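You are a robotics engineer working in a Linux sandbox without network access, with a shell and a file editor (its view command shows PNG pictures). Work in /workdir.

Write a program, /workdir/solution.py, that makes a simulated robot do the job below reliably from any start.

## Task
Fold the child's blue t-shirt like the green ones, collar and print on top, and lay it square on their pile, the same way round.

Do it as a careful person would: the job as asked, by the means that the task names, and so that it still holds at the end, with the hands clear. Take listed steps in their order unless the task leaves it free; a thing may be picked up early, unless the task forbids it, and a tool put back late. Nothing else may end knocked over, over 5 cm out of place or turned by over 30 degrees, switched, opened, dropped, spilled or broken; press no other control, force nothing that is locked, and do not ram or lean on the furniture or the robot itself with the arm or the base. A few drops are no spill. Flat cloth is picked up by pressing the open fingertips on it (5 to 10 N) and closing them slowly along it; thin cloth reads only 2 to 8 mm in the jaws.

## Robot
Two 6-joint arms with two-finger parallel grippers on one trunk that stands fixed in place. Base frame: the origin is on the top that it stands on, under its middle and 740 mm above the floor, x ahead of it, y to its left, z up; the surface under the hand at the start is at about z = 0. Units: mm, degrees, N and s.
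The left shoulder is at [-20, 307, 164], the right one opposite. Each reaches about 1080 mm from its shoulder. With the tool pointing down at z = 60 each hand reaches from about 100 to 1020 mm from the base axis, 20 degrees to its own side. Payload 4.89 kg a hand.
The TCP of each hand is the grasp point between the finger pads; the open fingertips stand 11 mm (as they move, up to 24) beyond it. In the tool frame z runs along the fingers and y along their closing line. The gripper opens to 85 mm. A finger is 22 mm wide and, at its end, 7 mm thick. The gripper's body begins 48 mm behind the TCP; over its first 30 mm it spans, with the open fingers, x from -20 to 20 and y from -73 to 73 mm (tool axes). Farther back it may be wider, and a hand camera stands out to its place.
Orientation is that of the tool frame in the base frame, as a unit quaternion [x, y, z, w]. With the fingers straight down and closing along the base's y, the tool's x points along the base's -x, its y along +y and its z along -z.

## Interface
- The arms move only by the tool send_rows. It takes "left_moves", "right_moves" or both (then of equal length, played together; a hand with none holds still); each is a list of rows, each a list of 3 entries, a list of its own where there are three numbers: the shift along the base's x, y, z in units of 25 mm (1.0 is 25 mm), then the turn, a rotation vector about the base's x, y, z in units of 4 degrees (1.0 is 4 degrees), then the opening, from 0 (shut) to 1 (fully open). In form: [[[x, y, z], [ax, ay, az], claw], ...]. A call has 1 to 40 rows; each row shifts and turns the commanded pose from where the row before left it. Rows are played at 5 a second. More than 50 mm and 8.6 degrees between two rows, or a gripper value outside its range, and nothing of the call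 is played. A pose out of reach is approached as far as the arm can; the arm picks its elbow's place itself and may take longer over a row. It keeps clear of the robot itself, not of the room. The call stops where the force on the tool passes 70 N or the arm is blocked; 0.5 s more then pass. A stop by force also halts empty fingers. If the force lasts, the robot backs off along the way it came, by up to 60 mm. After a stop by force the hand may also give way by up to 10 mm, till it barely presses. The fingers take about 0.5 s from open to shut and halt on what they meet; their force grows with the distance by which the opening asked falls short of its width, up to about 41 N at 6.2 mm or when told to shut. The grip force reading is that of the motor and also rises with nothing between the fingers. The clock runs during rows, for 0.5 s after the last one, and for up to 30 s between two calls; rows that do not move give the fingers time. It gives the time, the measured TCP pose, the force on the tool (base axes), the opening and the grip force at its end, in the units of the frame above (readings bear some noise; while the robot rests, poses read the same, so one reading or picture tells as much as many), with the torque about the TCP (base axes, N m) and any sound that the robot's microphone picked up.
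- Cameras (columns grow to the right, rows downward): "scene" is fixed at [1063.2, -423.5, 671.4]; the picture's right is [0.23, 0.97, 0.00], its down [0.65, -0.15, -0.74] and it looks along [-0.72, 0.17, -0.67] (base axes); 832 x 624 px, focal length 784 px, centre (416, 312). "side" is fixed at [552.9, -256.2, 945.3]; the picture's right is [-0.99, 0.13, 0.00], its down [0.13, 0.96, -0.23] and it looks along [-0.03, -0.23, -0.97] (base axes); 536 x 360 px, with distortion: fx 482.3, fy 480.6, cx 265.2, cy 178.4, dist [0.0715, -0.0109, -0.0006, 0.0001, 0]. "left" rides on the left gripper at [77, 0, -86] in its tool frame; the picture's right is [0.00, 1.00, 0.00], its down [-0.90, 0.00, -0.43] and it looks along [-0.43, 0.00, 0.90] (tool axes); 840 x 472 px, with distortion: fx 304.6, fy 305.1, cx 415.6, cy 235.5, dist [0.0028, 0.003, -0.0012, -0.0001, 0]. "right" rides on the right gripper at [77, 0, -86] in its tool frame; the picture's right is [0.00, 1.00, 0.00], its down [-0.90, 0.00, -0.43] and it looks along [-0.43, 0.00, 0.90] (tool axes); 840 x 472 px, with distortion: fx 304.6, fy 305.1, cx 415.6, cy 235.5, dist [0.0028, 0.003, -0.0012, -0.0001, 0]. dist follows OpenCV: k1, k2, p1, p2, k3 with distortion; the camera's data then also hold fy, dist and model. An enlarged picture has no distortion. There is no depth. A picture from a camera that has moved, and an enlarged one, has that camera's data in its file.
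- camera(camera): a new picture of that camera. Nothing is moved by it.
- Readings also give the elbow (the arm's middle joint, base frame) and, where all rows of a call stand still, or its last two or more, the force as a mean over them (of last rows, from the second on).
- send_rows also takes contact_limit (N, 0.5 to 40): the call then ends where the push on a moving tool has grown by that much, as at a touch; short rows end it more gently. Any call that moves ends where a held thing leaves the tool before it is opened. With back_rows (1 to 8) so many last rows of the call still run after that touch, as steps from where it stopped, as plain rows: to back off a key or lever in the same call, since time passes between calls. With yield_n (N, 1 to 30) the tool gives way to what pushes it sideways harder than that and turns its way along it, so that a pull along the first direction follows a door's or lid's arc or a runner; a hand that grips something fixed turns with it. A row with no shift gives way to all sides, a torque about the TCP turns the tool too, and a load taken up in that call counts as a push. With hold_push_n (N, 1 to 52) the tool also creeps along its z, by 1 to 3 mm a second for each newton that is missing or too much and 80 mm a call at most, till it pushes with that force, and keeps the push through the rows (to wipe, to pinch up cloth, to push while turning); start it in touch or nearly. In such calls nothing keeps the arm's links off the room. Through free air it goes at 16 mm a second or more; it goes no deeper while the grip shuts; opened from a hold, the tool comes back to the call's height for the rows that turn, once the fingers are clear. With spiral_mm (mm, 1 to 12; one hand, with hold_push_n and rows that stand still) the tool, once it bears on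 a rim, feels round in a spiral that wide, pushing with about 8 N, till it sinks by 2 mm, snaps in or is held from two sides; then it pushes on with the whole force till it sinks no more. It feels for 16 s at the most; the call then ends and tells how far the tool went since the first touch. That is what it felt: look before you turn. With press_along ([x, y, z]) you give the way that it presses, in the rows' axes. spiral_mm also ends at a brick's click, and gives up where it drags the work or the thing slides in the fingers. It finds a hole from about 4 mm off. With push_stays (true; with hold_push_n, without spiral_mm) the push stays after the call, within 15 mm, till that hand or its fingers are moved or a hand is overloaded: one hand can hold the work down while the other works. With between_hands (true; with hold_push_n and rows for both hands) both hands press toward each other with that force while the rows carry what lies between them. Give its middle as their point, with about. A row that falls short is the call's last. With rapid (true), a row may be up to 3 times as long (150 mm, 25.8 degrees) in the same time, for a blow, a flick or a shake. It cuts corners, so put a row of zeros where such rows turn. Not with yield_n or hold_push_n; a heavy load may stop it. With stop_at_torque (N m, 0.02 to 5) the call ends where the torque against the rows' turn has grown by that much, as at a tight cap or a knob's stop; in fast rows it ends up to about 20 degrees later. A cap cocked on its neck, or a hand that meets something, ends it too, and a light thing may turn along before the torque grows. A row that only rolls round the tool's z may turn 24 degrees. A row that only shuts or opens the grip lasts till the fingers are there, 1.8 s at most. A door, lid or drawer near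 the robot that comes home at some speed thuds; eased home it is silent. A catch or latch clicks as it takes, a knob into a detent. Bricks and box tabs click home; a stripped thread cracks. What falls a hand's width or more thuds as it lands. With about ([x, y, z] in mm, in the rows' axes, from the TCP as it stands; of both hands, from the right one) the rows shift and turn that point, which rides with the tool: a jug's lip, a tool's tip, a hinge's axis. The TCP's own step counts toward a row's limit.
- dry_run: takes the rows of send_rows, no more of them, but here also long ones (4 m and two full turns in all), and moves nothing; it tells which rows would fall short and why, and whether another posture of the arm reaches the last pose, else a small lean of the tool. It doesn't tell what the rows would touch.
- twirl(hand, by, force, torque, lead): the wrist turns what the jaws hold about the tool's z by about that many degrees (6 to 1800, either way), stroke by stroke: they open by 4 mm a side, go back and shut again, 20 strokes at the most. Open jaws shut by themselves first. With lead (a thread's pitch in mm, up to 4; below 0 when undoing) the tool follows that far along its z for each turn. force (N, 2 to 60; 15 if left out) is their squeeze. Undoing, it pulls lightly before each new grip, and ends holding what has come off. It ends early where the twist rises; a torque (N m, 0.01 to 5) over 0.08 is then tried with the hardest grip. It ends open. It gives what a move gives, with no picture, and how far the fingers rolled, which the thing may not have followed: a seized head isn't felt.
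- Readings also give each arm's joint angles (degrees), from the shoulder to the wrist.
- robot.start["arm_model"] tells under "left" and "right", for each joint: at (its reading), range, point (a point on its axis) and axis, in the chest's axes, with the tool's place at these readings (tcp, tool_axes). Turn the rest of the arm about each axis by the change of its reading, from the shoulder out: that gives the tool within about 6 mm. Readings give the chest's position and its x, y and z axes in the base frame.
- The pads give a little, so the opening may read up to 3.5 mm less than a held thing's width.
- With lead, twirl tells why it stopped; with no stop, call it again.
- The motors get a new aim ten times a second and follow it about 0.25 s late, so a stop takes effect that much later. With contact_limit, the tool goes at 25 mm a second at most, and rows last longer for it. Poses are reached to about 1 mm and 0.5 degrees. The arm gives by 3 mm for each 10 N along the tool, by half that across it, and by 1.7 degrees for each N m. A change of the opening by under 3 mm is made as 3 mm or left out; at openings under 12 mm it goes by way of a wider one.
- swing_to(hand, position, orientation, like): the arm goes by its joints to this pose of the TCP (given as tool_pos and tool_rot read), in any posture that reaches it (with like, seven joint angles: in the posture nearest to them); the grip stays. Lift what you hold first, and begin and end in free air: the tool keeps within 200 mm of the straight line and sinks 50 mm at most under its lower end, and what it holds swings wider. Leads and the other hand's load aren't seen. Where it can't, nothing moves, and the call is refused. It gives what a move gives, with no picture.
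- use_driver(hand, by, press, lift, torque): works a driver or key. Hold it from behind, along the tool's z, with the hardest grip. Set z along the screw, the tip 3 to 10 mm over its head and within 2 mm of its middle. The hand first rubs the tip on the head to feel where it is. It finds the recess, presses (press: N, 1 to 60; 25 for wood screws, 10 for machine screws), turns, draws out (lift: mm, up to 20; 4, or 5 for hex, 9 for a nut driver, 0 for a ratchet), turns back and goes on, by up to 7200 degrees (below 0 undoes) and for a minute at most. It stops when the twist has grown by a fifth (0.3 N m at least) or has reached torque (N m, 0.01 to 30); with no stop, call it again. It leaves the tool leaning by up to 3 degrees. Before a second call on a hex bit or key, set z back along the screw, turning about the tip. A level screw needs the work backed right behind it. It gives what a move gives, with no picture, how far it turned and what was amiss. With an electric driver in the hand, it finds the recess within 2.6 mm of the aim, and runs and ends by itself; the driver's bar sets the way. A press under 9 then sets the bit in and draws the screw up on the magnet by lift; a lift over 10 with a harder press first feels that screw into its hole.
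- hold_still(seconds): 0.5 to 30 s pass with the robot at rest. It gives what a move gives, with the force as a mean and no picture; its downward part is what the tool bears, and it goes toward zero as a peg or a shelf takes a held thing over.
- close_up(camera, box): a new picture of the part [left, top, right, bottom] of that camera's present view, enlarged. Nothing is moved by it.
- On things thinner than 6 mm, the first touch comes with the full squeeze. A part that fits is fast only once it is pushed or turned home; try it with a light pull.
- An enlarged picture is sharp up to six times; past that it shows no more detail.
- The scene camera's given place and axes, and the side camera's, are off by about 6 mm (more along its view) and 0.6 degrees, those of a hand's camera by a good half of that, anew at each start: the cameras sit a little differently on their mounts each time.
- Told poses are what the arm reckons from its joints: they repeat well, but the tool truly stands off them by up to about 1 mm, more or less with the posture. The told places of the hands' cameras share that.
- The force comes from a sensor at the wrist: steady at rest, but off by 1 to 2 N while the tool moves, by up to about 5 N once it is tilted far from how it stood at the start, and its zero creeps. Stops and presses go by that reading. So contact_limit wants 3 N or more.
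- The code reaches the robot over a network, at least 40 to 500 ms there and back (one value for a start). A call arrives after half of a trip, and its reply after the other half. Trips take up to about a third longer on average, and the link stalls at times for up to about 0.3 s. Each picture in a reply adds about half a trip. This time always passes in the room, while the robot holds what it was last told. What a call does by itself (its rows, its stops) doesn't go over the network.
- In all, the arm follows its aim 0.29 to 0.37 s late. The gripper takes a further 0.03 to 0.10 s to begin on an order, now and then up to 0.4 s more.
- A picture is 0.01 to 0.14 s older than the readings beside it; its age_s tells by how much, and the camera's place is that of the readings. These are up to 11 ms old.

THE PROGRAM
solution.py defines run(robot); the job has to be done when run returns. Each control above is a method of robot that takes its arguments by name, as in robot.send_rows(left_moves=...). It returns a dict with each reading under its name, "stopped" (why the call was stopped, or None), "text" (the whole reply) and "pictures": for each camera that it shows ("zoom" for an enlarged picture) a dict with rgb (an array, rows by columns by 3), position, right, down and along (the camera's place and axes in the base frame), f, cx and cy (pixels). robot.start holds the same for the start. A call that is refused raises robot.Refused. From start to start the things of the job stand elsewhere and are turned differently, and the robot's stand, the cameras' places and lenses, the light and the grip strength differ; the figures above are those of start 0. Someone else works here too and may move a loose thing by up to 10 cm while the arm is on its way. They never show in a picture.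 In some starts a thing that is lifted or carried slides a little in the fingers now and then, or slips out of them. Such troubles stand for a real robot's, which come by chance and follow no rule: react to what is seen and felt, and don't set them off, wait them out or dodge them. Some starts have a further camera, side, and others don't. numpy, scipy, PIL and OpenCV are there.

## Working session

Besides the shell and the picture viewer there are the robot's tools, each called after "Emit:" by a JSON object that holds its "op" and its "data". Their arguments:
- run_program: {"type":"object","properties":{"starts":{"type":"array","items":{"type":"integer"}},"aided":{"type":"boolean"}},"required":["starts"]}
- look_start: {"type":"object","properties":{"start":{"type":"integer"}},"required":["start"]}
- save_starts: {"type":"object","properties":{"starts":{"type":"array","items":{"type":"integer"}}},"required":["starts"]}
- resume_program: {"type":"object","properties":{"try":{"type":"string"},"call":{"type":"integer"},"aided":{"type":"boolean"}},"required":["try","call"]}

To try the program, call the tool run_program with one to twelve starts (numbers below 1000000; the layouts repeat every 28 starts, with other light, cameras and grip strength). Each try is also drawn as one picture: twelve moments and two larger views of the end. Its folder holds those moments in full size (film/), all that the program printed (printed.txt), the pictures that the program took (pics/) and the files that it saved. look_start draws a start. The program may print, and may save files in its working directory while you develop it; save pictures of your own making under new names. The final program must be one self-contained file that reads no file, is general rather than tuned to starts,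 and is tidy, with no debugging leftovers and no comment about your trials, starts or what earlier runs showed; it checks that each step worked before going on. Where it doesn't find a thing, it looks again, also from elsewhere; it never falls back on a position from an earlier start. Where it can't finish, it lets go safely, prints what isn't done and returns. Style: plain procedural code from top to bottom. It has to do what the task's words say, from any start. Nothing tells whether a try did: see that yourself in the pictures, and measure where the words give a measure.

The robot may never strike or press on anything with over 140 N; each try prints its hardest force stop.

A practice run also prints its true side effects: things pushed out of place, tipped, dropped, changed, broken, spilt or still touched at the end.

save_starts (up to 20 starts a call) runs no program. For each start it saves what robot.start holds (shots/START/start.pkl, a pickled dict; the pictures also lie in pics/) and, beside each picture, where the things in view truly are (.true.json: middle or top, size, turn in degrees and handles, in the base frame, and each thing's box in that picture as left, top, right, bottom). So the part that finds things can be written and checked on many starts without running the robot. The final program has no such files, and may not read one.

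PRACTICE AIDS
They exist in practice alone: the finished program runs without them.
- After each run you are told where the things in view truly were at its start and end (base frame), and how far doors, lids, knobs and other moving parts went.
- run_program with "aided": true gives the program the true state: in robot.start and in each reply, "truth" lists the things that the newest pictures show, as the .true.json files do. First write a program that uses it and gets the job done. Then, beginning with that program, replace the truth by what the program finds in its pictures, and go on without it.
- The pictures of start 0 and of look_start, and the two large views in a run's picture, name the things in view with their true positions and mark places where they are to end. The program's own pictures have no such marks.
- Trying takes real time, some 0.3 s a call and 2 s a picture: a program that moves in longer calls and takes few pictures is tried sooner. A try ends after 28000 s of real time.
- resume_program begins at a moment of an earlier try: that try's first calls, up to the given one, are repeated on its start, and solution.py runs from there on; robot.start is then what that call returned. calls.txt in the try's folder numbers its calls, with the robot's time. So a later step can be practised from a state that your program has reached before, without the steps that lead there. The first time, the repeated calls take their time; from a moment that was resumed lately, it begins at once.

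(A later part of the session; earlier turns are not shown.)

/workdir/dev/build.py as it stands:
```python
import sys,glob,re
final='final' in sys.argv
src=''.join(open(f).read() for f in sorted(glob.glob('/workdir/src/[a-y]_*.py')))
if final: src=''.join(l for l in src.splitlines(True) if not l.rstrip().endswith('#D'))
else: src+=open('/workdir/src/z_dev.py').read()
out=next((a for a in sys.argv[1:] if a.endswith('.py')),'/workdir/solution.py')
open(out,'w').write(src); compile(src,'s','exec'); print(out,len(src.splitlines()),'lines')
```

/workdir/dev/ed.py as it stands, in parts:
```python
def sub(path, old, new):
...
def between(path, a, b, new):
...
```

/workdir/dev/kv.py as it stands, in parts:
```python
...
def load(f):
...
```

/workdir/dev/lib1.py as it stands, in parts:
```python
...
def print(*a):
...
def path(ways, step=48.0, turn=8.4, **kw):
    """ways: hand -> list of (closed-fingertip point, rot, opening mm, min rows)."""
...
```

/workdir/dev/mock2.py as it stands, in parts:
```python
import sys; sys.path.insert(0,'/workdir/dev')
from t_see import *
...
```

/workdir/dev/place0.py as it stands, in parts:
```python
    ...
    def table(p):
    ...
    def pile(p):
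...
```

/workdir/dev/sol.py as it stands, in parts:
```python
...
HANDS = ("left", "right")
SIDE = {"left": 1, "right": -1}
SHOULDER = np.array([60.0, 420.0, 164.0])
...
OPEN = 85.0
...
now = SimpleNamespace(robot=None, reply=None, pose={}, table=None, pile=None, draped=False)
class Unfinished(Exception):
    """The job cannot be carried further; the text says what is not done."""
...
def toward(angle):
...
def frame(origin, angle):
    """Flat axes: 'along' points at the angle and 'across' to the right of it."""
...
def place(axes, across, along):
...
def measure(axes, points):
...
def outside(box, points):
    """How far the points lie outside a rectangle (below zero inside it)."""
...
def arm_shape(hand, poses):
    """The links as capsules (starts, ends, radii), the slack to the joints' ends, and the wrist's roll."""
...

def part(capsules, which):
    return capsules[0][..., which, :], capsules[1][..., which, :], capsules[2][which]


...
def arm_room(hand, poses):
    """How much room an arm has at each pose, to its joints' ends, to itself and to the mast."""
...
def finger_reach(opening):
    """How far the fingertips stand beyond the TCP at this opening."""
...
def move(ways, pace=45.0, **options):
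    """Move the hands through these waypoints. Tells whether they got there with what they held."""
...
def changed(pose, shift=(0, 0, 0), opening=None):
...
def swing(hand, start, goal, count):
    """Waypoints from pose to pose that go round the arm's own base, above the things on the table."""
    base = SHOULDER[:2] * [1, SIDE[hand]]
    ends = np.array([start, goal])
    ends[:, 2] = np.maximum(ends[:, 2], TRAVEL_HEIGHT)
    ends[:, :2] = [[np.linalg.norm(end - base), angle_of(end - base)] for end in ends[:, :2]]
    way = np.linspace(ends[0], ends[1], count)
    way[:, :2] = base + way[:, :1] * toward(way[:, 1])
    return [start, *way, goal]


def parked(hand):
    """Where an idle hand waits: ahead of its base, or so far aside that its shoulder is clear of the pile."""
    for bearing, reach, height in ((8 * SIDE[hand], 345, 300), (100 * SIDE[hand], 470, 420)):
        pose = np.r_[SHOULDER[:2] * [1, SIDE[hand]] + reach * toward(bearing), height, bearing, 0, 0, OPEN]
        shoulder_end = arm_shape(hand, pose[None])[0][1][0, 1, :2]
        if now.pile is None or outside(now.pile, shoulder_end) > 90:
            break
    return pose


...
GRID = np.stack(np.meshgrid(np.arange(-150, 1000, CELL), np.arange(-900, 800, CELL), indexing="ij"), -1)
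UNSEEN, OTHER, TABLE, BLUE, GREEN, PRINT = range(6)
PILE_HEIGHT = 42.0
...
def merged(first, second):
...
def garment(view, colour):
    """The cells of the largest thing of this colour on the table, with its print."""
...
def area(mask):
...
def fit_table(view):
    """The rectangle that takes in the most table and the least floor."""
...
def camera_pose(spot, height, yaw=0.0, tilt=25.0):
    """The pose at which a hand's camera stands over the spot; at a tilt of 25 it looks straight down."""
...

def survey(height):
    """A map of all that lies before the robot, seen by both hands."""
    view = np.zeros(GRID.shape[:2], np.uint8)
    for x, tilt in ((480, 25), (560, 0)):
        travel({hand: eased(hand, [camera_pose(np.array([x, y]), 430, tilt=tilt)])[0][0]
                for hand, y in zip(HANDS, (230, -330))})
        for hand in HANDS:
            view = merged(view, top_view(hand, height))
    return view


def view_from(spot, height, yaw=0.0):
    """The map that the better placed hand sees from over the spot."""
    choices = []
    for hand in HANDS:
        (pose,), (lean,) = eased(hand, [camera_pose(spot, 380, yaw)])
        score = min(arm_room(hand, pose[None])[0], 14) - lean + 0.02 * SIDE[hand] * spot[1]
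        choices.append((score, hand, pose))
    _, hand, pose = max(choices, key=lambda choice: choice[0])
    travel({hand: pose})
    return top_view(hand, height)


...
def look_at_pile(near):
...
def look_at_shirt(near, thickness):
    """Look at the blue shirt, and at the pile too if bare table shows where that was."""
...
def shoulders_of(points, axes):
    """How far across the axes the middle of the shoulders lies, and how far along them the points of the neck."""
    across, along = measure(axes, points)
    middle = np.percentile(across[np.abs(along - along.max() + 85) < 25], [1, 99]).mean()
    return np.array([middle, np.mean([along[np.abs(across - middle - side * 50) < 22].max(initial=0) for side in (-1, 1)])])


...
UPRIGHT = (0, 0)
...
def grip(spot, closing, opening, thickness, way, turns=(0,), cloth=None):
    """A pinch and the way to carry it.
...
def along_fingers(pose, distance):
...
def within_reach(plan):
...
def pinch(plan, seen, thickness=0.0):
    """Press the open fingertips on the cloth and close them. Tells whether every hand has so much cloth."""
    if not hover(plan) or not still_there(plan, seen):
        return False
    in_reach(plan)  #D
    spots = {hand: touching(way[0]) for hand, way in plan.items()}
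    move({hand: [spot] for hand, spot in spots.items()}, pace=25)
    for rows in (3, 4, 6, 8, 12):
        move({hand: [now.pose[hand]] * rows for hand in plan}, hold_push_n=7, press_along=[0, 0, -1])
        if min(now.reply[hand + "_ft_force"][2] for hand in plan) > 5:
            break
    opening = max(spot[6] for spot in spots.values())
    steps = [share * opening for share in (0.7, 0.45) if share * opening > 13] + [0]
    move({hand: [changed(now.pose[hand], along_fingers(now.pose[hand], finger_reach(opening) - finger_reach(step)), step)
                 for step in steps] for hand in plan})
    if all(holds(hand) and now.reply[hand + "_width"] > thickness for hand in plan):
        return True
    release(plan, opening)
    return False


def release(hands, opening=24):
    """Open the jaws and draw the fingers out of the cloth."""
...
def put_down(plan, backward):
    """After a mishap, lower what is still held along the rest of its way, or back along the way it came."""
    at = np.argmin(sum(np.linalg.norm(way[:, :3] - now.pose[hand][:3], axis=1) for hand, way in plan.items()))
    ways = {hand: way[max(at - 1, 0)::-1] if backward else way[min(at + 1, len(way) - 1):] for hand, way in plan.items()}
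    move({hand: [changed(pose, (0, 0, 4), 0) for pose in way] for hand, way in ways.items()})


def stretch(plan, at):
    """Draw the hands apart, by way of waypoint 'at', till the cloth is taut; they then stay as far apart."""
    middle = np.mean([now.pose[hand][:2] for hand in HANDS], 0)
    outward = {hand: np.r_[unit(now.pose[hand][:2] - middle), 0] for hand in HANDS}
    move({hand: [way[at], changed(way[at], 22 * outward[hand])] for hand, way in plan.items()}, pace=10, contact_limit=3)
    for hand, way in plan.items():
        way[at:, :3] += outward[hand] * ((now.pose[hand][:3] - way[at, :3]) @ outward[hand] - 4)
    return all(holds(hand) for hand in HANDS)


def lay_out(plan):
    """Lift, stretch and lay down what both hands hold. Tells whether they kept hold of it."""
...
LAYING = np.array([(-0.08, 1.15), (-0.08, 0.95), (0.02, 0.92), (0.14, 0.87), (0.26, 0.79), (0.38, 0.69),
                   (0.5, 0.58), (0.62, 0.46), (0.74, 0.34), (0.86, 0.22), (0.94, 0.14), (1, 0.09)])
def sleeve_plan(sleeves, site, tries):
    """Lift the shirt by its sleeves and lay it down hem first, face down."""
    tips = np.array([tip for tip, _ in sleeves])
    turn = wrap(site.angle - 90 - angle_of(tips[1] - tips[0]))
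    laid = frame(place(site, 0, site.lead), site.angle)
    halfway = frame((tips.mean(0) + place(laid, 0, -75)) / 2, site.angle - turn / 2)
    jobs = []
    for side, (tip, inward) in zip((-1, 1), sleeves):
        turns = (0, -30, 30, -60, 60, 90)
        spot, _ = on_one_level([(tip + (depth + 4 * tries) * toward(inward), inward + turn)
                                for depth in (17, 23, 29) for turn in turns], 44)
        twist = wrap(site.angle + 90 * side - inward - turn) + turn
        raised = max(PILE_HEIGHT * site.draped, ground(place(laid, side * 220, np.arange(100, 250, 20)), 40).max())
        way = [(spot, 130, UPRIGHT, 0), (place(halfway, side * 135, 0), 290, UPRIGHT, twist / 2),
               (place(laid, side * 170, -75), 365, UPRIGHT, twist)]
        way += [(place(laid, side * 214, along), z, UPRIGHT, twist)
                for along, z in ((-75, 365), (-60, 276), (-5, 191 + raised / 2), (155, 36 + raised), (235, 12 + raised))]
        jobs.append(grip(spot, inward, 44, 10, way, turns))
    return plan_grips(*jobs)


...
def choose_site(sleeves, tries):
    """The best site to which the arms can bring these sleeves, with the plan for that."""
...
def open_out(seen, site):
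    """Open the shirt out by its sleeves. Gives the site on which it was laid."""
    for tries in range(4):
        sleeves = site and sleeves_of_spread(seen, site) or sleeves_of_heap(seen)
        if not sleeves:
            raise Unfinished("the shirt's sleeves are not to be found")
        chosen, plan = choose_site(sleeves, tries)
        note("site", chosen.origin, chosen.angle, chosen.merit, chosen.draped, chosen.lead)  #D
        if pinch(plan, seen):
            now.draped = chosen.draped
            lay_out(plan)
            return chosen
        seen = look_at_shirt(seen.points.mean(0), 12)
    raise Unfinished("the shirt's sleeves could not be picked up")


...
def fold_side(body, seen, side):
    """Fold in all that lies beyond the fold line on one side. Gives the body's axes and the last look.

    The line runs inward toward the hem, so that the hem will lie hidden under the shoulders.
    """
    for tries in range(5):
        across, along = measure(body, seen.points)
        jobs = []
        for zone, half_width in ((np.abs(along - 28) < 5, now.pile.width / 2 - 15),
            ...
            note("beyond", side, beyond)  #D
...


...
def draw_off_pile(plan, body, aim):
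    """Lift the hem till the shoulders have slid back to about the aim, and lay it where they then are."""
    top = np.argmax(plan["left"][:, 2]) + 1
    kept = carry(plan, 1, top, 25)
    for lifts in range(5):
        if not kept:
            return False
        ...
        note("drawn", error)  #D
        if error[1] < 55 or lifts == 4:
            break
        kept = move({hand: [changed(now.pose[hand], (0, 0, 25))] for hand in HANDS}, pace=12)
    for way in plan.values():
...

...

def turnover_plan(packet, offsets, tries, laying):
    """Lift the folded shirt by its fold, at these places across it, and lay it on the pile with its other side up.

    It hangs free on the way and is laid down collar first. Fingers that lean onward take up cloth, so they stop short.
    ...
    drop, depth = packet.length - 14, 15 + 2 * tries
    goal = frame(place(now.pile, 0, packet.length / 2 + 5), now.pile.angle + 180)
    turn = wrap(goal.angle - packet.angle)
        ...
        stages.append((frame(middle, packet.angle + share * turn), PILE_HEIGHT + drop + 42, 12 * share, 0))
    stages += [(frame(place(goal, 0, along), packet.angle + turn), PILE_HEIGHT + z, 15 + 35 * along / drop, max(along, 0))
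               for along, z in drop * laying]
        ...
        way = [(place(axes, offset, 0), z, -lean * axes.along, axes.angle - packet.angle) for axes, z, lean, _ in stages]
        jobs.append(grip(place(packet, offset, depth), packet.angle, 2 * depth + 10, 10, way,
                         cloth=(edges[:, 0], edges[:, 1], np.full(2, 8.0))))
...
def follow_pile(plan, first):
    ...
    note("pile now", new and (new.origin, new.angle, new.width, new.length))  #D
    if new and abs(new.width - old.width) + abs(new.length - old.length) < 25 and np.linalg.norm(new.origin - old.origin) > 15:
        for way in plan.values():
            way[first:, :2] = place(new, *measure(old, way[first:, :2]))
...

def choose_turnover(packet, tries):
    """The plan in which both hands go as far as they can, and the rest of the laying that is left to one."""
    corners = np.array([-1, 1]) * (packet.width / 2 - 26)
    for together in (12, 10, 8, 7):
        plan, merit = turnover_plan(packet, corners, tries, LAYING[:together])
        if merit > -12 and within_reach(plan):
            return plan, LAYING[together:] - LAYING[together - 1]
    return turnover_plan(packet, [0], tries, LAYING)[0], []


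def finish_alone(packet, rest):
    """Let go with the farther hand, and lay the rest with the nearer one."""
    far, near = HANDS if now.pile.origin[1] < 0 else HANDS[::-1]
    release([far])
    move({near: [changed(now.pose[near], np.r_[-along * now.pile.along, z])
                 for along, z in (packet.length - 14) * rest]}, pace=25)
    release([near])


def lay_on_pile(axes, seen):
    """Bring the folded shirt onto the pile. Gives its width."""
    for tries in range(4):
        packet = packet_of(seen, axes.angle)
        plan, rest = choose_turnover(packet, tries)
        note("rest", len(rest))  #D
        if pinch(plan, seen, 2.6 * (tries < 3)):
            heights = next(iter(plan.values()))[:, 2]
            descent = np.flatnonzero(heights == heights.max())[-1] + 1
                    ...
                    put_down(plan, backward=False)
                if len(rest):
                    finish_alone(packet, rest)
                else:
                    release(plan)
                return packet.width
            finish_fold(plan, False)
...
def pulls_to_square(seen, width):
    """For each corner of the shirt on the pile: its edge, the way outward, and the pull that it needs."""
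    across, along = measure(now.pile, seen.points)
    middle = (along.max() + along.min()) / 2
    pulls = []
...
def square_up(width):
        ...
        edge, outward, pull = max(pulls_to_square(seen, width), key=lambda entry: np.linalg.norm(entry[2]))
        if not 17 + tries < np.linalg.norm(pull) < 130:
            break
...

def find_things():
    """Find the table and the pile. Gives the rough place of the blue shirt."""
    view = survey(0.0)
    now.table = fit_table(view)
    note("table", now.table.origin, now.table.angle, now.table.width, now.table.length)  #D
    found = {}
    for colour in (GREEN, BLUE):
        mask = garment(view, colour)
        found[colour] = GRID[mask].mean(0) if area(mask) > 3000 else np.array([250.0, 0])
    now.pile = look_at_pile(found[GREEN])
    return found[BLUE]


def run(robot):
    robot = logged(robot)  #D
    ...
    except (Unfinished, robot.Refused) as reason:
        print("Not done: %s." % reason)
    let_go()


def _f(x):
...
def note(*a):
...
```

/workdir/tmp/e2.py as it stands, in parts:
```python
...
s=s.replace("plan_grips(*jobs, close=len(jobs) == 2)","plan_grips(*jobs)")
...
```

View /workdir/tmp/m.jpg

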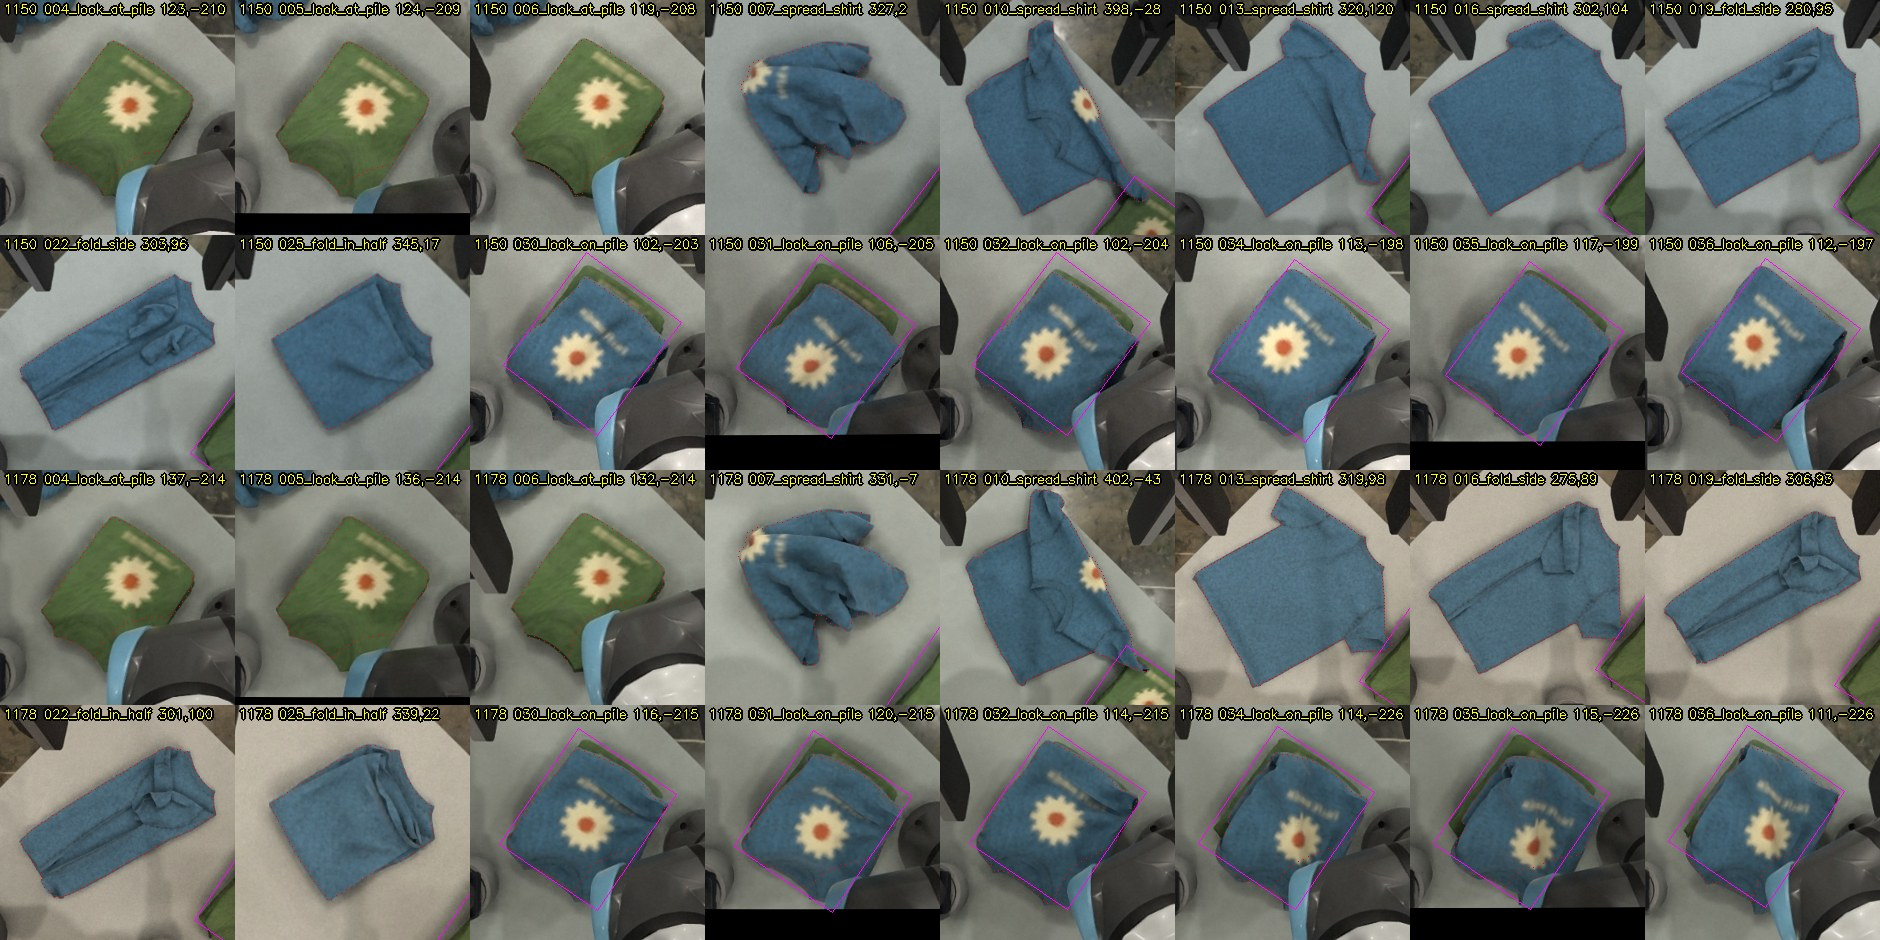

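```bash
cd /workdir; cp -r src src_033; cat dev/ed.py; cat > /tmp/e.py <<'E'
import sys; sys.path.insert(0,'/workdir/dev')
from ed import *
sub('a_arm', '''def parked(hand):
    """Where an idle hand waits: ahead of its base, or so far aside that its shoulder is clear of the pile."""
    for bearing, reach, height in ((8 * SIDE[hand], 345, 300), (100 * SIDE[hand], 470, 420)):
        pose = np.r_[SHOULDER[:2] * [1, SIDE[hand]] + reach * toward(bearing), height, bearing, 0, 0, OPEN]
        shoulder_end = arm_shape(hand, pose[None])[0][1][0, 1, :2]
        if now.pile is None or outside(now.pile, shoulder_end) > 90:
''','''def parked(hand):
    """Where an idle hand waits: ahead of its base, or so far aside that its shoulder is clear of the pile."""
    for bearing, reach, height in ((8 * SIDE[hand], 345, 300), (100 * SIDE[hand], 470, 420)):
        pose = np.r_[base_of(hand) + reach * toward(bearing), height, bearing, 0, 0, OPEN]
        if now.pile is None or outside(now.pile, shoulder_end(hand, pose)) > 90:
''')
sub('a_arm','''def part(capsules, which):''','''def base_of(hand):
    return SHOULDER[:2] * [1, SIDE[hand]]


def shoulder_end(hand, pose):
    """The place over which the arm's shoulder, low above the table, juts out from its base."""
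    (_, ends, _), _, _ = arm_shape(hand, pose[None])
    return ends[0, 1, :2]


def part(capsules, which):''')
sub('a_arm','''    base = SHOULDER[:2] * [1, SIDE[hand]]
''','''    base = base_of(hand)
''')
sub('b_see','''        score = min(arm_room(hand, pose[None])[0], 14) - lean + 0.02 * SIDE[hand] * spot[1]
''','''        in_the_way = max(180 - np.linalg.norm(shoulder_end(hand, pose) - spot), 0)
        score = min(arm_room(hand, pose[None])[0], 14) - lean - in_the_way + 0.02 * SIDE[hand] * spot[1]
''')
sub('e_steps','''    """Lift the hem till the shoulders have slid back to about the aim, and lay it where they then are."""
''','''    """Lift the hem till the shoulders have slid back toward the aim, and lay it where they then are.

    The lift stops well short of the aim, since the last of the cloth would slip off the pile with a rush.
    """
''')
sub('e_steps','''    for lifts in range(5):
''','''    for lifts in range(6):
''')
sub('e_steps','''        if error[1] < 55 or lifts == 4:
            break
        kept = move({hand: [changed(now.pose[hand], (0, 0, 25))] for hand in HANDS}, pace=12)''','''        if error[1] < 85 or lifts == 5:
            break
        kept = move({hand: [changed(now.pose[hand], (0, 0, 16))] for hand in HANDS}, pace=12)''')
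sub('e_steps','''def turnover_plan(packet, offsets, tries, laying):
    """Lift the folded shirt by its fold, at these places across it, and lay it on the pile with its other side up.
''','''def turnover_plan(packet, offsets, tries, laying, aside=0.0):
    """Lift the folded shirt by its fold, at these places across it, and lay it on the pile with its other side up.
''')
sub('e_steps','''    goal = frame(place(now.pile, 0, packet.length / 2 + 5), now.pile.angle + 180)''','''    goal = frame(place(now.pile, aside, packet.length / 2 + 5), now.pile.angle + 180)''')
between('e_steps','def choose_turnover(','def lay_on_pile(','''def choose_turnover(packet, tries):
    """The plan in which both hands go as far as they can, and the shifts with which one hand lays the rest.

    Drawn by one corner, the shirt would turn; so it is begun a little aside and drawn on a slant.
    """
    corners = np.array([-1, 1]) * (packet.width / 2 - 26)
    far_edge = place(now.pile, 0, -now.pile.length / 2)
    last = min(HANDS, key=lambda hand: abs(np.linalg.norm(far_edge - base_of(hand)) - 550))
    for together, slant in ((12, 0), (10, 11), (8, 15), (7, 17)):
        slant *= SIDE[last] * np.sign(now.pile.across[1])
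        plan, merit = turnover_plan(packet, corners, tries, LAYING[:together], -slant)
        if merit > -12 and within_reach(plan):
            rest = (packet.length - 14) * (LAYING[together:] - LAYING[together - 1])
            return plan, {last: [np.r_[slant * along / rest[-1, 0] * now.pile.across - along * now.pile.along, z]
                                 for along, z in rest]} if slant else {}
    return turnover_plan(packet, [0], tries, LAYING)[0], {}


def finish_laying(plan, rest):
    """Let go with each hand that is done, and lay the rest with the one that is not."""
    release([hand for hand in plan if hand not in rest])
    if rest:
        move({hand: [changed(now.pose[hand], shift) for shift in shifts] for hand, shifts in rest.items()}, pace=25)
        release(rest)


''')
sub('e_steps','''                if len(rest):
                    finish_alone(packet, rest)
                else:
                    release(plan)
''','''                finish_laying(plan, rest)
''')
sub('e_steps','''        note("rest", len(rest))  #D''','''        note("rest", [(hand, len(shifts)) for hand, shifts in rest.items()])  #D''')
sub('e_steps','''    """For each corner of the shirt on the pile: its edge, the way outward, and the pull that it needs."""
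    across, along = measure(now.pile, seen.points)
''','''    """For each corner of the shirt on the pile: its edge, the way outward, and the pull that it is seen to need."""
    across, along = measure(now.pile, GRID[seen.mask | (seen.view == UNSEEN) & (outside(now.pile, GRID) < -5)])
''')
sub('e_steps','''        if not 17 + tries < np.linalg.norm(pull) < 130:''','''        if not 20 + tries < np.linalg.norm(pull) < 130:''')
sub('e_steps','''    for tries in range(5):
        edge, outward, pull''','''    for tries in range(4):
        edge, outward, pull''')
E
python /tmp/e.py; grep -E "^pulls" runs/033_start1160/log.txt runs/033_start1169/log.txt; python dev/build.py /workdir/dev/sol.py; export OMP_NUM_THREADS=1 OPENBLAS_NUM_THREADS=1; cd dev; (timeout 550 python mock2.py 2 14 -v > /tmp/m1.txt 2>&1 &  timeout 550 python mock2.py 0 7 21 -v > /tmp/m2.txt 2>&1; wait); grep -E "^[0-9]|rest|Not|Error|Trace" /tmp/m1.txt /tmp/m2.txt | cut -c1-330
```

```text
def sub(path, old, new):
    path='/workdir/src/'+path; s=open(path).read(); assert s.count(old)==1,(path,old,s.count(old)); open(path,'w').write(s.replace(old,new))
def between(path, a, b, new):
    path='/workdir/src/'+path; s=open(path).read(); i=s.index(a); j=s.index(b,i) if b else len(s); open(path,'w').write(s[:i]+new+s[j:])
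runs/033_start1160/log.txt:pulls (8.8 0.0 29 0.0) 8.8
runs/033_start1160/log.txt:pulls (18 0.0 2.7 0.0) 2.2
runs/033_start1160/log.txt:pulls (8.1 0.0 5.8 0.0) 1.3
runs/033_start1169/log.txt:pulls (12 0.0 9.0 0.0) 9.0
/workdir/dev/sol.py 1322 lines
/tmp/m1.txt:  rest 0
/tmp/m1.txt:2 st 6 site ((207 264) -60 0 175) T215 cpu23 pics26 op [25, 19, 14, 14, 15, 12, 99, 99] tr [25, 48, 64, 35, 31, 15, 13, 99] plans [15, 14, 13, 9, -5, 7] hands [2, 2, 2, 2] op1 [('l', 0, 10), ('r', 0, 10)]
/tmp/m1.txt:  rest 5
/tmp/m1.txt:14 st 7 site ((274 212) -75 0 175) T156 cpu93 pics26 op [5, 14, 20, 16, 16, 6, 17, 99] tr [-1, 12, 41, 32, 17, 17, 99, 20] plans [14, 14, 14, 8, -292, -201, -50, -1] hands [2, 2, 2, 2] op1 [('l', 21, 10), ('r', 2, 10)]
/tmp/m2.txt:  rest 2
/tmp/m2.txt:0 st 7 site ((284 212) -75 0 175) T155 cpu66 pics26 op [0, 16, 13, 18, 17, 15, 51, 99] tr [-6, 13, 46, 33, 17, 17, 99, 51] plans [11, 12, 14, 14, 14, 8, -35, 2] hands [2, 2, 2, 2] op1 [('r', 0, 10), ('l', 8, 10)]
/tmp/m2.txt:  rest 0
/tmp/m2.txt:7 st 6 site ((284 212) -75 0 175) T154 cpu73 pics26 op [4, 16, 13, 18, 17, 17, 99, 99] tr [-1, 13, 46, 33, 17, 17, 48, 99] plans [-41, 6, -100, 14, 13, 14, 8, -7] hands [2, 2, 2, 2] op1 [('l', 15, 10), ('r', 5, 10)]
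/tmp/m2.txt:  rest 0
/tmp/m2.txt:21 st 6 site ((100 -25) 0.0 1 160) T142 cpu10 pics28 op [19, 11, 13, 13, 13, 19, 99, 99] tr [67, 73, 37, 37, 14, 14, 19, 99] plans [0, 0, 14, 14, 13, 14, 14] hands [2, 2, 2, 2] op1 [('l', 4, 10), ('r', 0, 10)]Traceback (most recent call last):
  File "/tmp/e.py", line 3, in <module>
    sub('a_arm', '''def parked(hand):
    ~~~^^^^^^^^^^^^^^^^^^^^^^^^^^^^^^
        """Where an idle hand waits: ahead of its base, or so far aside that its shoulder is clear of the pile."""
        ^^^^^^^^^^^^^^^^^^^^^^^^^^^^^^^^^^^^^^^^^^^^^^^^^^^^^^^^^^^^^^^^^^^^^^^^^^^^^^^^^^^^^^^^^^^^^^^^^^^^^^^^^^
    ...<8 lines>...
            if now.pile is None or outside(now.pile, shoulder_end(hand, pose)) > 90:
            ^^^^^^^^^^^^^^^^^^^^^^^^^^^^^^^^^^^^^^^^^^^^^^^^^^^^^^^^^^^^^^^^^^^^^^^^
    ''')
    ^^^^
  File "/workdir/dev/ed.py", line 2, in sub
    path='/workdir/src/'+path; s=open(path).read(); assert s.count(old)==1,(path,old,s.count(old)); open(path,'w').write(s.replace(old,new))
                                 ~~~~^^^^^^
FileNotFoundError: [Errno 2] No such file or directory: '/workdir/src/a_arm'
```

```bash
cd /workdir; sed -i "s#path='/workdir/src/'+path;#path='/workdir/src/'+path.removesuffix('.py')+'.py';#" dev/ed.py; python /tmp/e.py && python dev/build.py /workdir/dev/sol.py; export OMP_NUM_THREADS=1 OPENBLAS_NUM_THREADS=1; cd dev; (timeout 550 python mock2.py 2 14 -v > /tmp/m1.txt 2>&1 &  timeout 550 python mock2.py 0 7 21 -v > /tmp/m2.txt 2>&1; wait); grep -E "^[0-9]|rest|Not|Error|Trace" /tmp/m1.txt /tmp/m2.txt | cut -c1-330; awk 'length>120 {print FILENAME": "FNR": "length}' /workdir/src/[a-e]*.py
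```

```text
/workdir/dev/sol.py 1339 lines
/tmp/m1.txt:  rest ()
/tmp/m1.txt:2 st 6 site ((207 264) -60 0 175) T217 cpu22 pics26 op [25, 19, 14, 14, 15, 12, 99, 99] tr [25, 48, 64, 35, 31, 15, 13, 99] plans [15, 14, 13, 9, -5, 7] hands [2, 2, 2, 2] op1 [('l', 0, 10), ('r', 0, 10)]
/tmp/m1.txt:  rest ((right 5))
/tmp/m1.txt:14 st 7 site ((274 212) -75 0 175) T156 cpu94 pics26 op [5, 14, 20, 16, 16, 17, 35, 99] tr [-1, 12, 41, 32, 17, 17, 99, 39] plans [14, 14, 14, 8, -292, -186, -29, 2] hands [2, 2, 2, 2] op1 [('l', 21, 10), ('r', 2, 10)]
/tmp/m2.txt:  rest ((right 2))
/tmp/m2.txt:0 st 7 site ((284 212) -75 0 175) T155 cpu66 pics26 op [0, 16, 13, 18, 17, 17, 48, 99] tr [-6, 13, 46, 33, 17, 17, 99, 48] plans [11, 12, 14, 14, 14, 8, -35, 2] hands [2, 2, 2, 2] op1 [('r', 0, 10), ('l', 8, 10)]
/tmp/m2.txt:  rest ()
/tmp/m2.txt:7 st 6 site ((284 212) -75 0 175) T154 cpu79 pics26 op [4, 16, 13, 18, 17, 17, 99, 99] tr [-1, 13, 46, 33, 17, 17, 48, 99] plans [-41, 6, -100, 14, 13, 14, 8, -7] hands [2, 2, 2, 2] op1 [('l', 15, 10), ('r', 5, 10)]
/tmp/m2.txt:  rest ()
/tmp/m2.txt:21 st 6 site ((100 -25) 0.0 1 160) T142 cpu10 pics28 op [19, 11, 13, 13, 13, 19, 99, 99] tr [67, 73, 37, 37, 14, 14, 19, 99] plans [0, 0, 14, 14, 13, 14, 14] hands [2, 2, 2, 2] op1 [('l', 4, 10), ('r', 0, 10)]
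/workdir/src/c_shape.py: 69: 124
/workdir/src/d_hold.py: 142: 121
/workdir/src/d_hold.py: 167: 121
/workdir/src/d_hold.py: 175: 121
/workdir/src/e_steps.py: 24: 121
/workdir/src/e_steps.py: 249: 122
/workdir/src/e_steps.py: 252: 123
/workdir/src/e_steps.py: 255: 121
/workdir/src/e_steps.py: 269: 127
```

```bash
cd /workdir; cat > /tmp/e.py <<'E'
import sys; sys.path.insert(0,'/workdir/dev')
from ed import *
sub('c_shape','''    return np.array([middle, np.mean([along[np.abs(across - middle - side * 50) < 22].max(initial=0) for side in (-1, 1)])])
''','''    neck = [along[np.abs(across - middle - side * 50) < 22].max(initial=0) for side in (-1, 1)]
    return np.array([middle, np.mean(neck)])
''')
sub('d_hold','''    move({hand: [changed(now.pose[hand], along_fingers(now.pose[hand], finger_reach(opening) - finger_reach(step)), step)
                 for step in steps] for hand in plan})
''','''    pressed = {hand: now.pose[hand] for hand in plan}
    move({hand: [changed(pose, along_fingers(pose, finger_reach(opening) - finger_reach(step)), step) for step in steps]
          for hand, pose in pressed.items()})
''')
sub('d_hold','''    ways = {hand: way[max(at - 1, 0)::-1] if backward else way[min(at + 1, len(way) - 1):] for hand, way in plan.items()}
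''','''    ways = {hand: way[max(at - 1, 0)::-1] if backward else way[min(at + 1, len(way) - 1):]
            for hand, way in plan.items()}
''')
sub('d_hold','''    move({hand: [way[at], changed(way[at], 22 * outward[hand])] for hand, way in plan.items()}, pace=10, contact_limit=3)
''','''    move({hand: [way[at], changed(way[at], 22 * outward[hand])] for hand, way in plan.items()},
         pace=10, contact_limit=3)
''')
sub('e_steps','''        way += [(place(laid, side * 214, along), z, UPRIGHT, twist)
                for along, z in ((-75, 365), (-60, 276), (-5, 191 + raised / 2), (155, 36 + raised), (235, 12 + raised))]
''','''        descent = (-75, 365), (-60, 276), (-5, 191 + raised / 2), (155, 36 + raised), (235, 12 + raised)
        way += [(place(laid, side * 214, along), z, UPRIGHT, twist) for along, z in descent]
''')
between('e_steps','''    stages += [(frame(place(goal, 0, along), packet.angle + turn), PILE''','''        jobs.append(grip(place(packet, offset, depth)''','''    for along, z in drop * laying:
        axes = frame(place(goal, 0, along), packet.angle + turn)
        stages.append((axes, PILE_HEIGHT + z, 15 + 35 * along / drop, max(along, 0)))
    edges = np.array([[[np.r_[place(axes, side * packet.width / 2, along), height] for side in (-1, 1)]
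                       for along, height in ((0, z), (-trail, PILE_HEIGHT))]
                      for axes, z, _, trail in stages[:1] + stages])
    jobs = []
    for offset in offsets:
        way = [(place(axes, offset, 0), z, -lean * axes.along, axes.angle - packet.angle)
               for axes, z, lean, _ in stages]
''')
sub('e_steps','''    if new and abs(new.width - old.width) + abs(new.length - old.length) < 25 and np.linalg.norm(new.origin - old.origin) > 15:
''','''    whole = new and abs(new.width - old.width) + abs(new.length - old.length) < 25
    if whole and np.linalg.norm(new.origin - old.origin) > 15:
''')
sub('e_steps','''        if not sleeves:
            raise Unfinished("the shirt's sleeves are not to be found")
        chosen, plan = choose_site(sleeves, tries)
        note("site", chosen.origin, chosen.angle, chosen.merit, chosen.draped, chosen.lead)  #D
        if pinch(plan, seen):
            now.draped = chosen.draped
            lay_out(plan)
            return chosen
        seen = look_at_shirt(seen.points.mean(0), 12)
    raise Unfinished("the shirt's sleeves could not be picked up")
''','''        if sleeves:
            chosen, plan = choose_site(sleeves, tries)
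            note("site", chosen.origin, chosen.angle, chosen.merit, chosen.draped, chosen.lead)  #D
            if pinch(plan, seen):
                now.draped = chosen.draped
                lay_out(plan)
                return chosen
        seen = look_at_shirt(seen.points.mean(0) + 50 * toward(120 * tries), 12)
    raise Unfinished("the shirt could not be taken by its sleeves")
''')
between('e_steps','def find_things(','def run(','''def find_things():
    """Find the table and the pile. Gives the rough place of the blue shirt."""
    for height in (430, 360, 480):
        view = survey(0.0, height)
        now.table = fit_table(view)
        note("table", now.table.origin, now.table.angle, now.table.width, now.table.length)  #D
        pile, shirt = garment(view, GREEN), garment(view, BLUE)
        if min(area(pile), area(shirt)) > 3000:
            now.pile = look_at_pile(GRID[pile].mean(0))
            return GRID[shirt].mean(0)
    raise Unfinished("the blue shirt and the pile are not both to be seen")


''')
sub('b_see','''def survey(height):
    """A map of all that lies before the robot, seen by both hands."""''','''def survey(height, hands_height=430):
    """A map of all that lies before the robot, seen by both hands."""''')
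sub('b_see','''[camera_pose(np.array([x, y]), 430, tilt=tilt)]''','''[camera_pose(np.array([x, y]), hands_height, tilt=tilt)]''')
sub('e_steps','''        print("Not done: %s." % reason)
''','''        print("Not done: %s." % reason)
    except (ValueError, IndexError):
        print("Not done: the shirt has come to lie in a shape that cannot be measured.")
''')
E
python /tmp/e.py; awk 'length>120 {print FILENAME": "FNR": "length}' /workdir/src/[a-e]*.py; export OMP_NUM_THREADS=1 OPENBLAS_NUM_THREADS=1; python dev/build.py /workdir/dev/sol.py; cat > /tmp/sv.py <<'E'
import sys; sys.path.insert(0,'/workdir/dev')
from kv import *
for d in sorted(glob.glob('/workdir/runs/03[123]_start*')):
    fs=sorted(glob.glob(d+'/k_*survey.pkl'))[:4]; v=np.zeros(GRID.shape[:2],np.uint8)
    for f in fs: v=merged(v,load(f)['view'])
    now.table=fit_table(v); print(int(d.split('start')[1])%28,int(area(garment(v,GREEN))),int(area(garment(v,BLUE))),end=' | ')
E
python /tmp/sv.py; grep -L "XXXX" /dev/null; for d in runs/03[123]_*; do ls $d | grep -c survey; done | sort | uniq -c
```

```text
/workdir/dev/sol.py 1348 lines
2 29064 42608 | 4 40184 45316 | 5 40948 42160 | 8 37452 41792 | 9 41992 42180 | 10 40060 41292 | 13 40044 45908 | 15 41720 42976 | 16 42840 44320 | 17 39856 45872 | 18 39692 41360 | 20 42156 42576 | 0 41616 43728 | 1 36536 42820 | 2 32220 41084 | 3 42592 42752 | 7 39908 46976 | 11 33472 46196 | 14 43664 43676 | 15 41000 42288 | 19 39984 40992 | 23 42316 44060 | 24 35732 45416 | 25 41472 41628 | 0 44608 43664 | 2 32688 39752 | 6 40648 42960 | 7 39988 45412 | 12 40328 41608 | 14 42176 46920 | 21 40536 42072 | 0 40448 42756 | 2 30192 43128 | 7 40360 46068 | 14 43524 45676 | 14 42700 45868 | /dev/null
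     36 4
```

```bash
cd /workdir; python dev/build.py; export OMP_NUM_THREADS=1 OPENBLAS_NUM_THREADS=1; cd dev; timeout 300 python mock2.py 21 2 | cut -c1-300;  for s in 1197 1188 1182 1170 1175 1206 1234 1246 1204 1163 1225 1174; do echo -n "$s:$((s%28)) "; done
```

```text
/workdir/solution.py 1348 lines
21 st 6 site ((100 -25) 0.0 1 160) T142 cpu10 pics28 op [19, 11, 13, 13, 13, 19, 99, 99] tr [67, 73, 37, 37, 14, 14, 19, 99] plans [0, 0, 14, 14, 13, 14, 14] hands [2, 2, 2, 2] op1 [('l', 4, 10), ('r', 0, 10)]
2 st 6 site ((207 264) -60 0 175) T217 cpu17 pics26 op [25, 19, 14, 14, 15, 12, 99, 99] tr [25, 48, 64, 35, 31, 15, 13, 99] plans [15, 14, 13, 9, -5, 7] hands [2, 2, 2, 2] op1 [('l', 0, 10), ('r', 0, 10)]
1197:21 1188:12 1182:6 1170:22 1175:27 1206:2 1234:2 1246:14 1204:0 1163:15 1225:21 1174:26 
```

Emit:
{"op": "run_program", "data": {"starts": [1197,1188,1182,1170,1175,1206,1234,1246,1204,1163,1225,1174], "aided": true}}

```text
start 1197: the program ran to its end; ended at 224 s after 112 calls; force stops 0; side effects: none; picture: runs/034_start1197/film.png
truly, at the start (base frame, mm): blue t-shirt middle [231.0, 211.0, 21.0], its own corners (two of the hem, then the upper outer ends) [[260.0, 181.0, 3.0], [282.0, 191.0, 2.0], [278.0, 296.0, 1.0], [266.0, 78.0, 2.0]], the middle of its top edge [203.0, 171.0, 1.0], 28% lying open; folded green t-shirt middle [405.0, 30.0, 31.0], turned 127.0 degrees; folded green t-shirt middle [395.0, 26.0, 10.0], turned 125.0 degrees
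truly, at the end (base frame, mm): blue t-shirt middle [413.0, 29.0, 57.0], its own corners (two of the hem, then the upper outer ends) [[375.0, -27.0, 46.0], [369.0, 39.0, 54.0], [401.0, -21.0, 59.0], [348.0, 33.0, 44.0]], the middle of its top edge [313.0, -51.0, 29.0], 30% lying open

start 1188: the program ran to its end; ended at 206 s after 108 calls; force stops 0; side effects: none; picture: runs/034_start1188/film.png
truly, at the start (base frame, mm): blue t-shirt middle [270.0, 259.0, 21.0], its own corners (two of the hem, then the upper outer ends) [[275.0, 218.0, 3.0], [299.0, 213.0, 2.0], [357.0, 301.0, 1.0], [219.0, 131.0, 2.0]], the middle of its top edge [223.0, 244.0, 1.0], 28% lying open; folded green t-shirt middle [406.0, 36.0, 31.0], turned 119.0 degrees; folded green t-shirt middle [400.0, 29.0, 10.0], turned 116.0 degrees
truly, at the end (base frame, mm): blue t-shirt middle [413.0, 34.0, 57.0], its own corners (two of the hem, then the upper outer ends) [[392.0, -63.0, 45.0], [346.0, 39.0, 52.0], [395.0, -27.0, 62.0], [358.0, 45.0, 57.0]], the middle of its top edge [304.0, -28.0, 32.0], 29% lying open

start 1182: the program ran to its end; ended at 259 s after 104 calls; force stops 0; side effects: none; picture: runs/034_start1182/film.png
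truly, at the start (base frame, mm): blue t-shirt middle [199.0, 193.0, 21.0], its own corners (two of the hem, then the upper outer ends) [[209.0, 153.0, 3.0], [234.0, 151.0, 2.0], [281.0, 244.0, 1.0], [164.0, 60.0, 2.0]], the middle of its top edge [155.0, 172.0, 1.0], 28% lying open; folded green t-shirt middle [410.0, -18.0, 31.0], turned 127.0 degrees; folded green t-shirt middle [401.0, -23.0, 10.0], turned 124.0 degrees
truly, at the end (base frame, mm): blue t-shirt middle [407.0, -16.0, 55.0], its own corners (two of the hem, then the upper outer ends) [[382.0, -109.0, 47.0], [335.0, -32.0, 46.0], [394.0, -79.0, 58.0], [343.0, 3.0, 62.0]], the middle of its top edge [309.0, -84.0, 29.0], 29% lying open

start 1170: the program ran to its end; ended at 218 s after 104 calls; force stops 0; side effects: none; picture: runs/034_start1170/film.png
truly, at the start (base frame, mm): blue t-shirt middle [287.0, 251.0, 21.0], its own corners (two of the hem, then the upper outer ends) [[316.0, 222.0, 3.0], [338.0, 232.0, 2.0], [331.0, 337.0, 1.0], [325.0, 119.0, 2.0]], the middle of its top edge [259.0, 210.0, 1.0], 28% lying open; folded green t-shirt middle [512.0, -29.0, 31.0], turned 135.0 degrees; folded green t-shirt middle [507.0, -39.0, 10.0], turned 133.0 degrees
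truly, at the end (base frame, mm): blue t-shirt middle [515.0, -29.0, 58.0], its own corners (two of the hem, then the upper outer ends) [[497.0, -127.0, 53.0], [459.0, -48.0, 51.0], [475.0, -90.0, 56.0], [480.0, 8.0, 65.0]], the middle of its top edge [430.0, -119.0, 29.0], 28% lying open

start 1175: the program ran to its end; ended at 201 s after 102 calls; force stops 0; side effects: none; picture: runs/034_start1175/film.png
truly, at the start (base frame, mm): blue t-shirt middle [304.0, 279.0, 21.0], its own corners (two of the hem, then the upper outer ends) [[324.0, 242.0, 3.0], [348.0, 246.0, 2.0], [371.0, 349.0, 1.0], [303.0, 141.0, 2.0]], the middle of its top edge [266.0, 247.0, 1.0], 29% lying open; folded green t-shirt middle [432.0, -10.0, 31.0], turned 122.0 degrees; folded green t-shirt middle [425.0, -16.0, 10.0], turned 119.0 degrees
truly, at the end (base frame, mm): blue t-shirt middle [440.0, -11.0, 56.0], its own corners (two of the hem, then the upper outer ends) [[398.0, -86.0, 46.0], [362.0, -14.0, 52.0], [418.0, -77.0, 58.0], [370.0, 13.0, 59.0]], the middle of its top edge [334.0, -77.0, 40.0], 28% lying open

start 1206: the program ran to its end; ended at 313 s after 115 calls; force stops 0; side effects: none; picture: runs/034_start1206/film.png
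truly, at the start (base frame, mm): blue t-shirt middle [356.0, 7.0, 21.0], its own corners (two of the hem, then the upper outer ends) [[320.0, -14.0, 3.0], [325.0, -37.0, 2.0], [428.0, -57.0, 1.0], [219.0, 4.0, 2.0]], the middle of its top edge [324.0, 44.0, 1.0], 28% lying open
truly, at the end (base frame, mm): blue t-shirt middle [132.0, -227.0, 55.0], its own corners (two of the hem, then the upper outer ends) [[25.0, -200.0, 52.0], [65.0, -148.0, 54.0], [87.0, -244.0, 62.0], [148.0, -195.0, 50.0]], the middle of its top edge [41.0, -164.0, 55.0], 26% lying open

start 1234: the program ran to its end; ended at 398 s after 134 calls; force stops 0; side effects: none; picture: runs/034_start1234/film.png
truly, at the start (base frame, mm): blue t-shirt middle [356.0, 7.0, 21.0], its own corners (two of the hem, then the upper outer ends) [[320.0, -14.0, 3.0], [325.0, -37.0, 2.0], [428.0, -57.0, 1.0], [219.0, 4.0, 2.0]], the middle of its top edge [324.0, 44.0, 1.0], 28% lying open
truly, at the end (base frame, mm): blue t-shirt middle [126.0, -216.0, 55.0], its own corners (two of the hem, then the upper outer ends) [[20.0, -284.0, 15.0], [84.0, -165.0, 48.0], [100.0, -198.0, 63.0], [62.0, -241.0, 45.0]], the middle of its top edge [36.0, -120.0, 36.0], 32% lying open
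Not done: the shirt does not lie square on the pile.

start 1246: the program ran to its end; ended at 281 s after 97 calls; force stops 0; side effects: none; picture: runs/034_start1246/film.png
truly, at the start (base frame, mm): blue t-shirt middle [698.0, -389.0, 21.0], its own corners (two of the hem, then the upper outer ends) [[671.0, -421.0, 3.0], [684.0, -442.0, 2.0], [788.0, -425.0, 1.0], [570.0, -439.0, 2.0]], the middle of its top edge [655.0, -365.0, 1.0], 28% lying open; folded green t-shirt middle [415.0, -653.0, 31.0], turned 48.0 degrees; folded green t-shirt middle [403.0, -649.0, 10.0], turned 46.0 degrees
truly, at the end (base frame, mm): blue t-shirt middle [420.0, -663.0, 56.0], its own corners (two of the hem, then the upper outer ends) [[339.0, -655.0, 45.0], [381.0, -583.0, 48.0], [374.0, -688.0, 75.0], [427.0, -605.0, 55.0]], the middle of its top edge [312.0, -606.0, 43.0], 27% lying open; folded green t-shirt middle [415.0, -653.0, 31.0], turned 48.0 degrees; folded green t-shirt middle [403.0, -649.0, 10.0], turned 46.0 degrees

start 1204: the program ran to its end; ended at 277 s after 98 calls; force stops 0; side effects: none; picture: runs/034_start1204/film.png
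truly, at the start (base frame, mm): blue t-shirt middle [636.0, -438.0, 21.0], its own corners (two of the hem, then the upper outer ends) [[596.0, -450.0, 3.0], [595.0, -474.0, 2.0], [690.0, -519.0, 1.0], [502.0, -408.0, 2.0]], the middle of its top edge [614.0, -395.0, 1.0], 28% lying open; folded green t-shirt middle [406.0, -599.0, 31.0], turned 66.0 degrees; folded green t-shirt middle [394.0, -600.0, 10.0], turned 64.0 degrees
truly, at the end (base frame, mm): blue t-shirt middle [420.0, -595.0, 57.0], its own corners (two of the hem, then the upper outer ends) [[339.0, -643.0, 50.0], [362.0, -538.0, 46.0], [358.0, -613.0, 63.0], [388.0, -543.0, 60.0]], the middle of its top edge [305.0, -546.0, 43.0], 29% lying open; folded green t-shirt middle [406.0, -599.0, 31.0], turned 66.0 degrees; folded green t-shirt middle [394.0, -600.0, 10.0], turned 64.0 degrees

start 1163: the program ran to its end; ended at 258 s after 113 calls; force stops 0; side effects: none; picture: runs/034_start1163/film.png
truly, at the start (base frame, mm): blue t-shirt middle [218.0, 187.0, 21.0], its own corners (two of the hem, then the upper outer ends) [[237.0, 150.0, 3.0], [261.0, 153.0, 2.0], [287.0, 254.0, 1.0], [212.0, 49.0, 2.0]], the middle of its top edge [179.0, 157.0, 1.0], 29% lying open; folded green t-shirt middle [366.0, -17.0, 31.0], turned 162.0 degrees; folded green t-shirt middle [365.0, -25.0, 10.0], turned 159.0 degrees
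truly, at the end (base frame, mm): blue t-shirt middle [364.0, -20.0, 55.0], its own corners (two of the hem, then the upper outer ends) [[385.0, -111.0, 49.0], [279.0, -62.0, 54.0], [402.0, -83.0, 62.0], [319.0, -45.0, 49.0]], the middle of its top edge [334.0, -133.0, 32.0], 30% lying open

start 1225: the program ran to its end; ended at 244 s after 111 calls; force stops 0; side effects: none; picture: runs/034_start1225/film.png
truly, at the start (base frame, mm): blue t-shirt middle [231.0, 211.0, 21.0], its own corners (two of the hem, then the upper outer ends) [[260.0, 181.0, 3.0], [282.0, 191.0, 2.0], [278.0, 296.0, 1.0], [266.0, 78.0, 2.0]], the middle of its top edge [203.0, 171.0, 1.0], 28% lying open; folded green t-shirt middle [405.0, 30.0, 31.0], turned 127.0 degrees; folded green t-shirt middle [395.0, 26.0, 10.0], turned 125.0 degrees
truly, at the end (base frame, mm): blue t-shirt middle [432.0, 53.0, 56.0], its own corners (two of the hem, then the upper outer ends) [[419.0, -27.0, 50.0], [357.0, 68.0, 46.0], [387.0, 28.0, 59.0], [408.0, 19.0, 45.0]], the middle of its top edge [326.0, -20.0, 43.0], 33% lying open
Not done: the shirt does not lie square on the pile.

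start 1174: the program ran to its end; ended at 245 s after 98 calls; force stops 0; side effects: none; picture: runs/034_start1174/film.png
truly, at the start (base frame, mm): blue t-shirt middle [590.0, -221.0, 21.0], its own corners (two of the hem, then the upper outer ends) [[550.0, -232.0, 3.0], [548.0, -256.0, 2.0], [643.0, -301.0, 1.0], [456.0, -189.0, 2.0]], the middle of its top edge [567.0, -177.0, 1.0], 28% lying open; folded green t-shirt middle [347.0, -446.0, 31.0], turned 55.0 degrees; folded green t-shirt middle [331.0, -447.0, 10.0], turned 52.0 degrees
truly, at the end (base frame, mm): blue t-shirt middle [360.0, -463.0, 56.0], its own corners (two of the hem, then the upper outer ends) [[260.0, -454.0, 47.0], [336.0, -395.0, 57.0], [303.0, -478.0, 68.0], [357.0, -417.0, 58.0]], the middle of its top edge [256.0, -403.0, 43.0], 28% lying open; folded green t-shirt middle [347.0, -446.0, 31.0], turned 55.0 degrees; folded green t-shirt middle [331.0, -447.0, 10.0], turned 52.0 degrees
```

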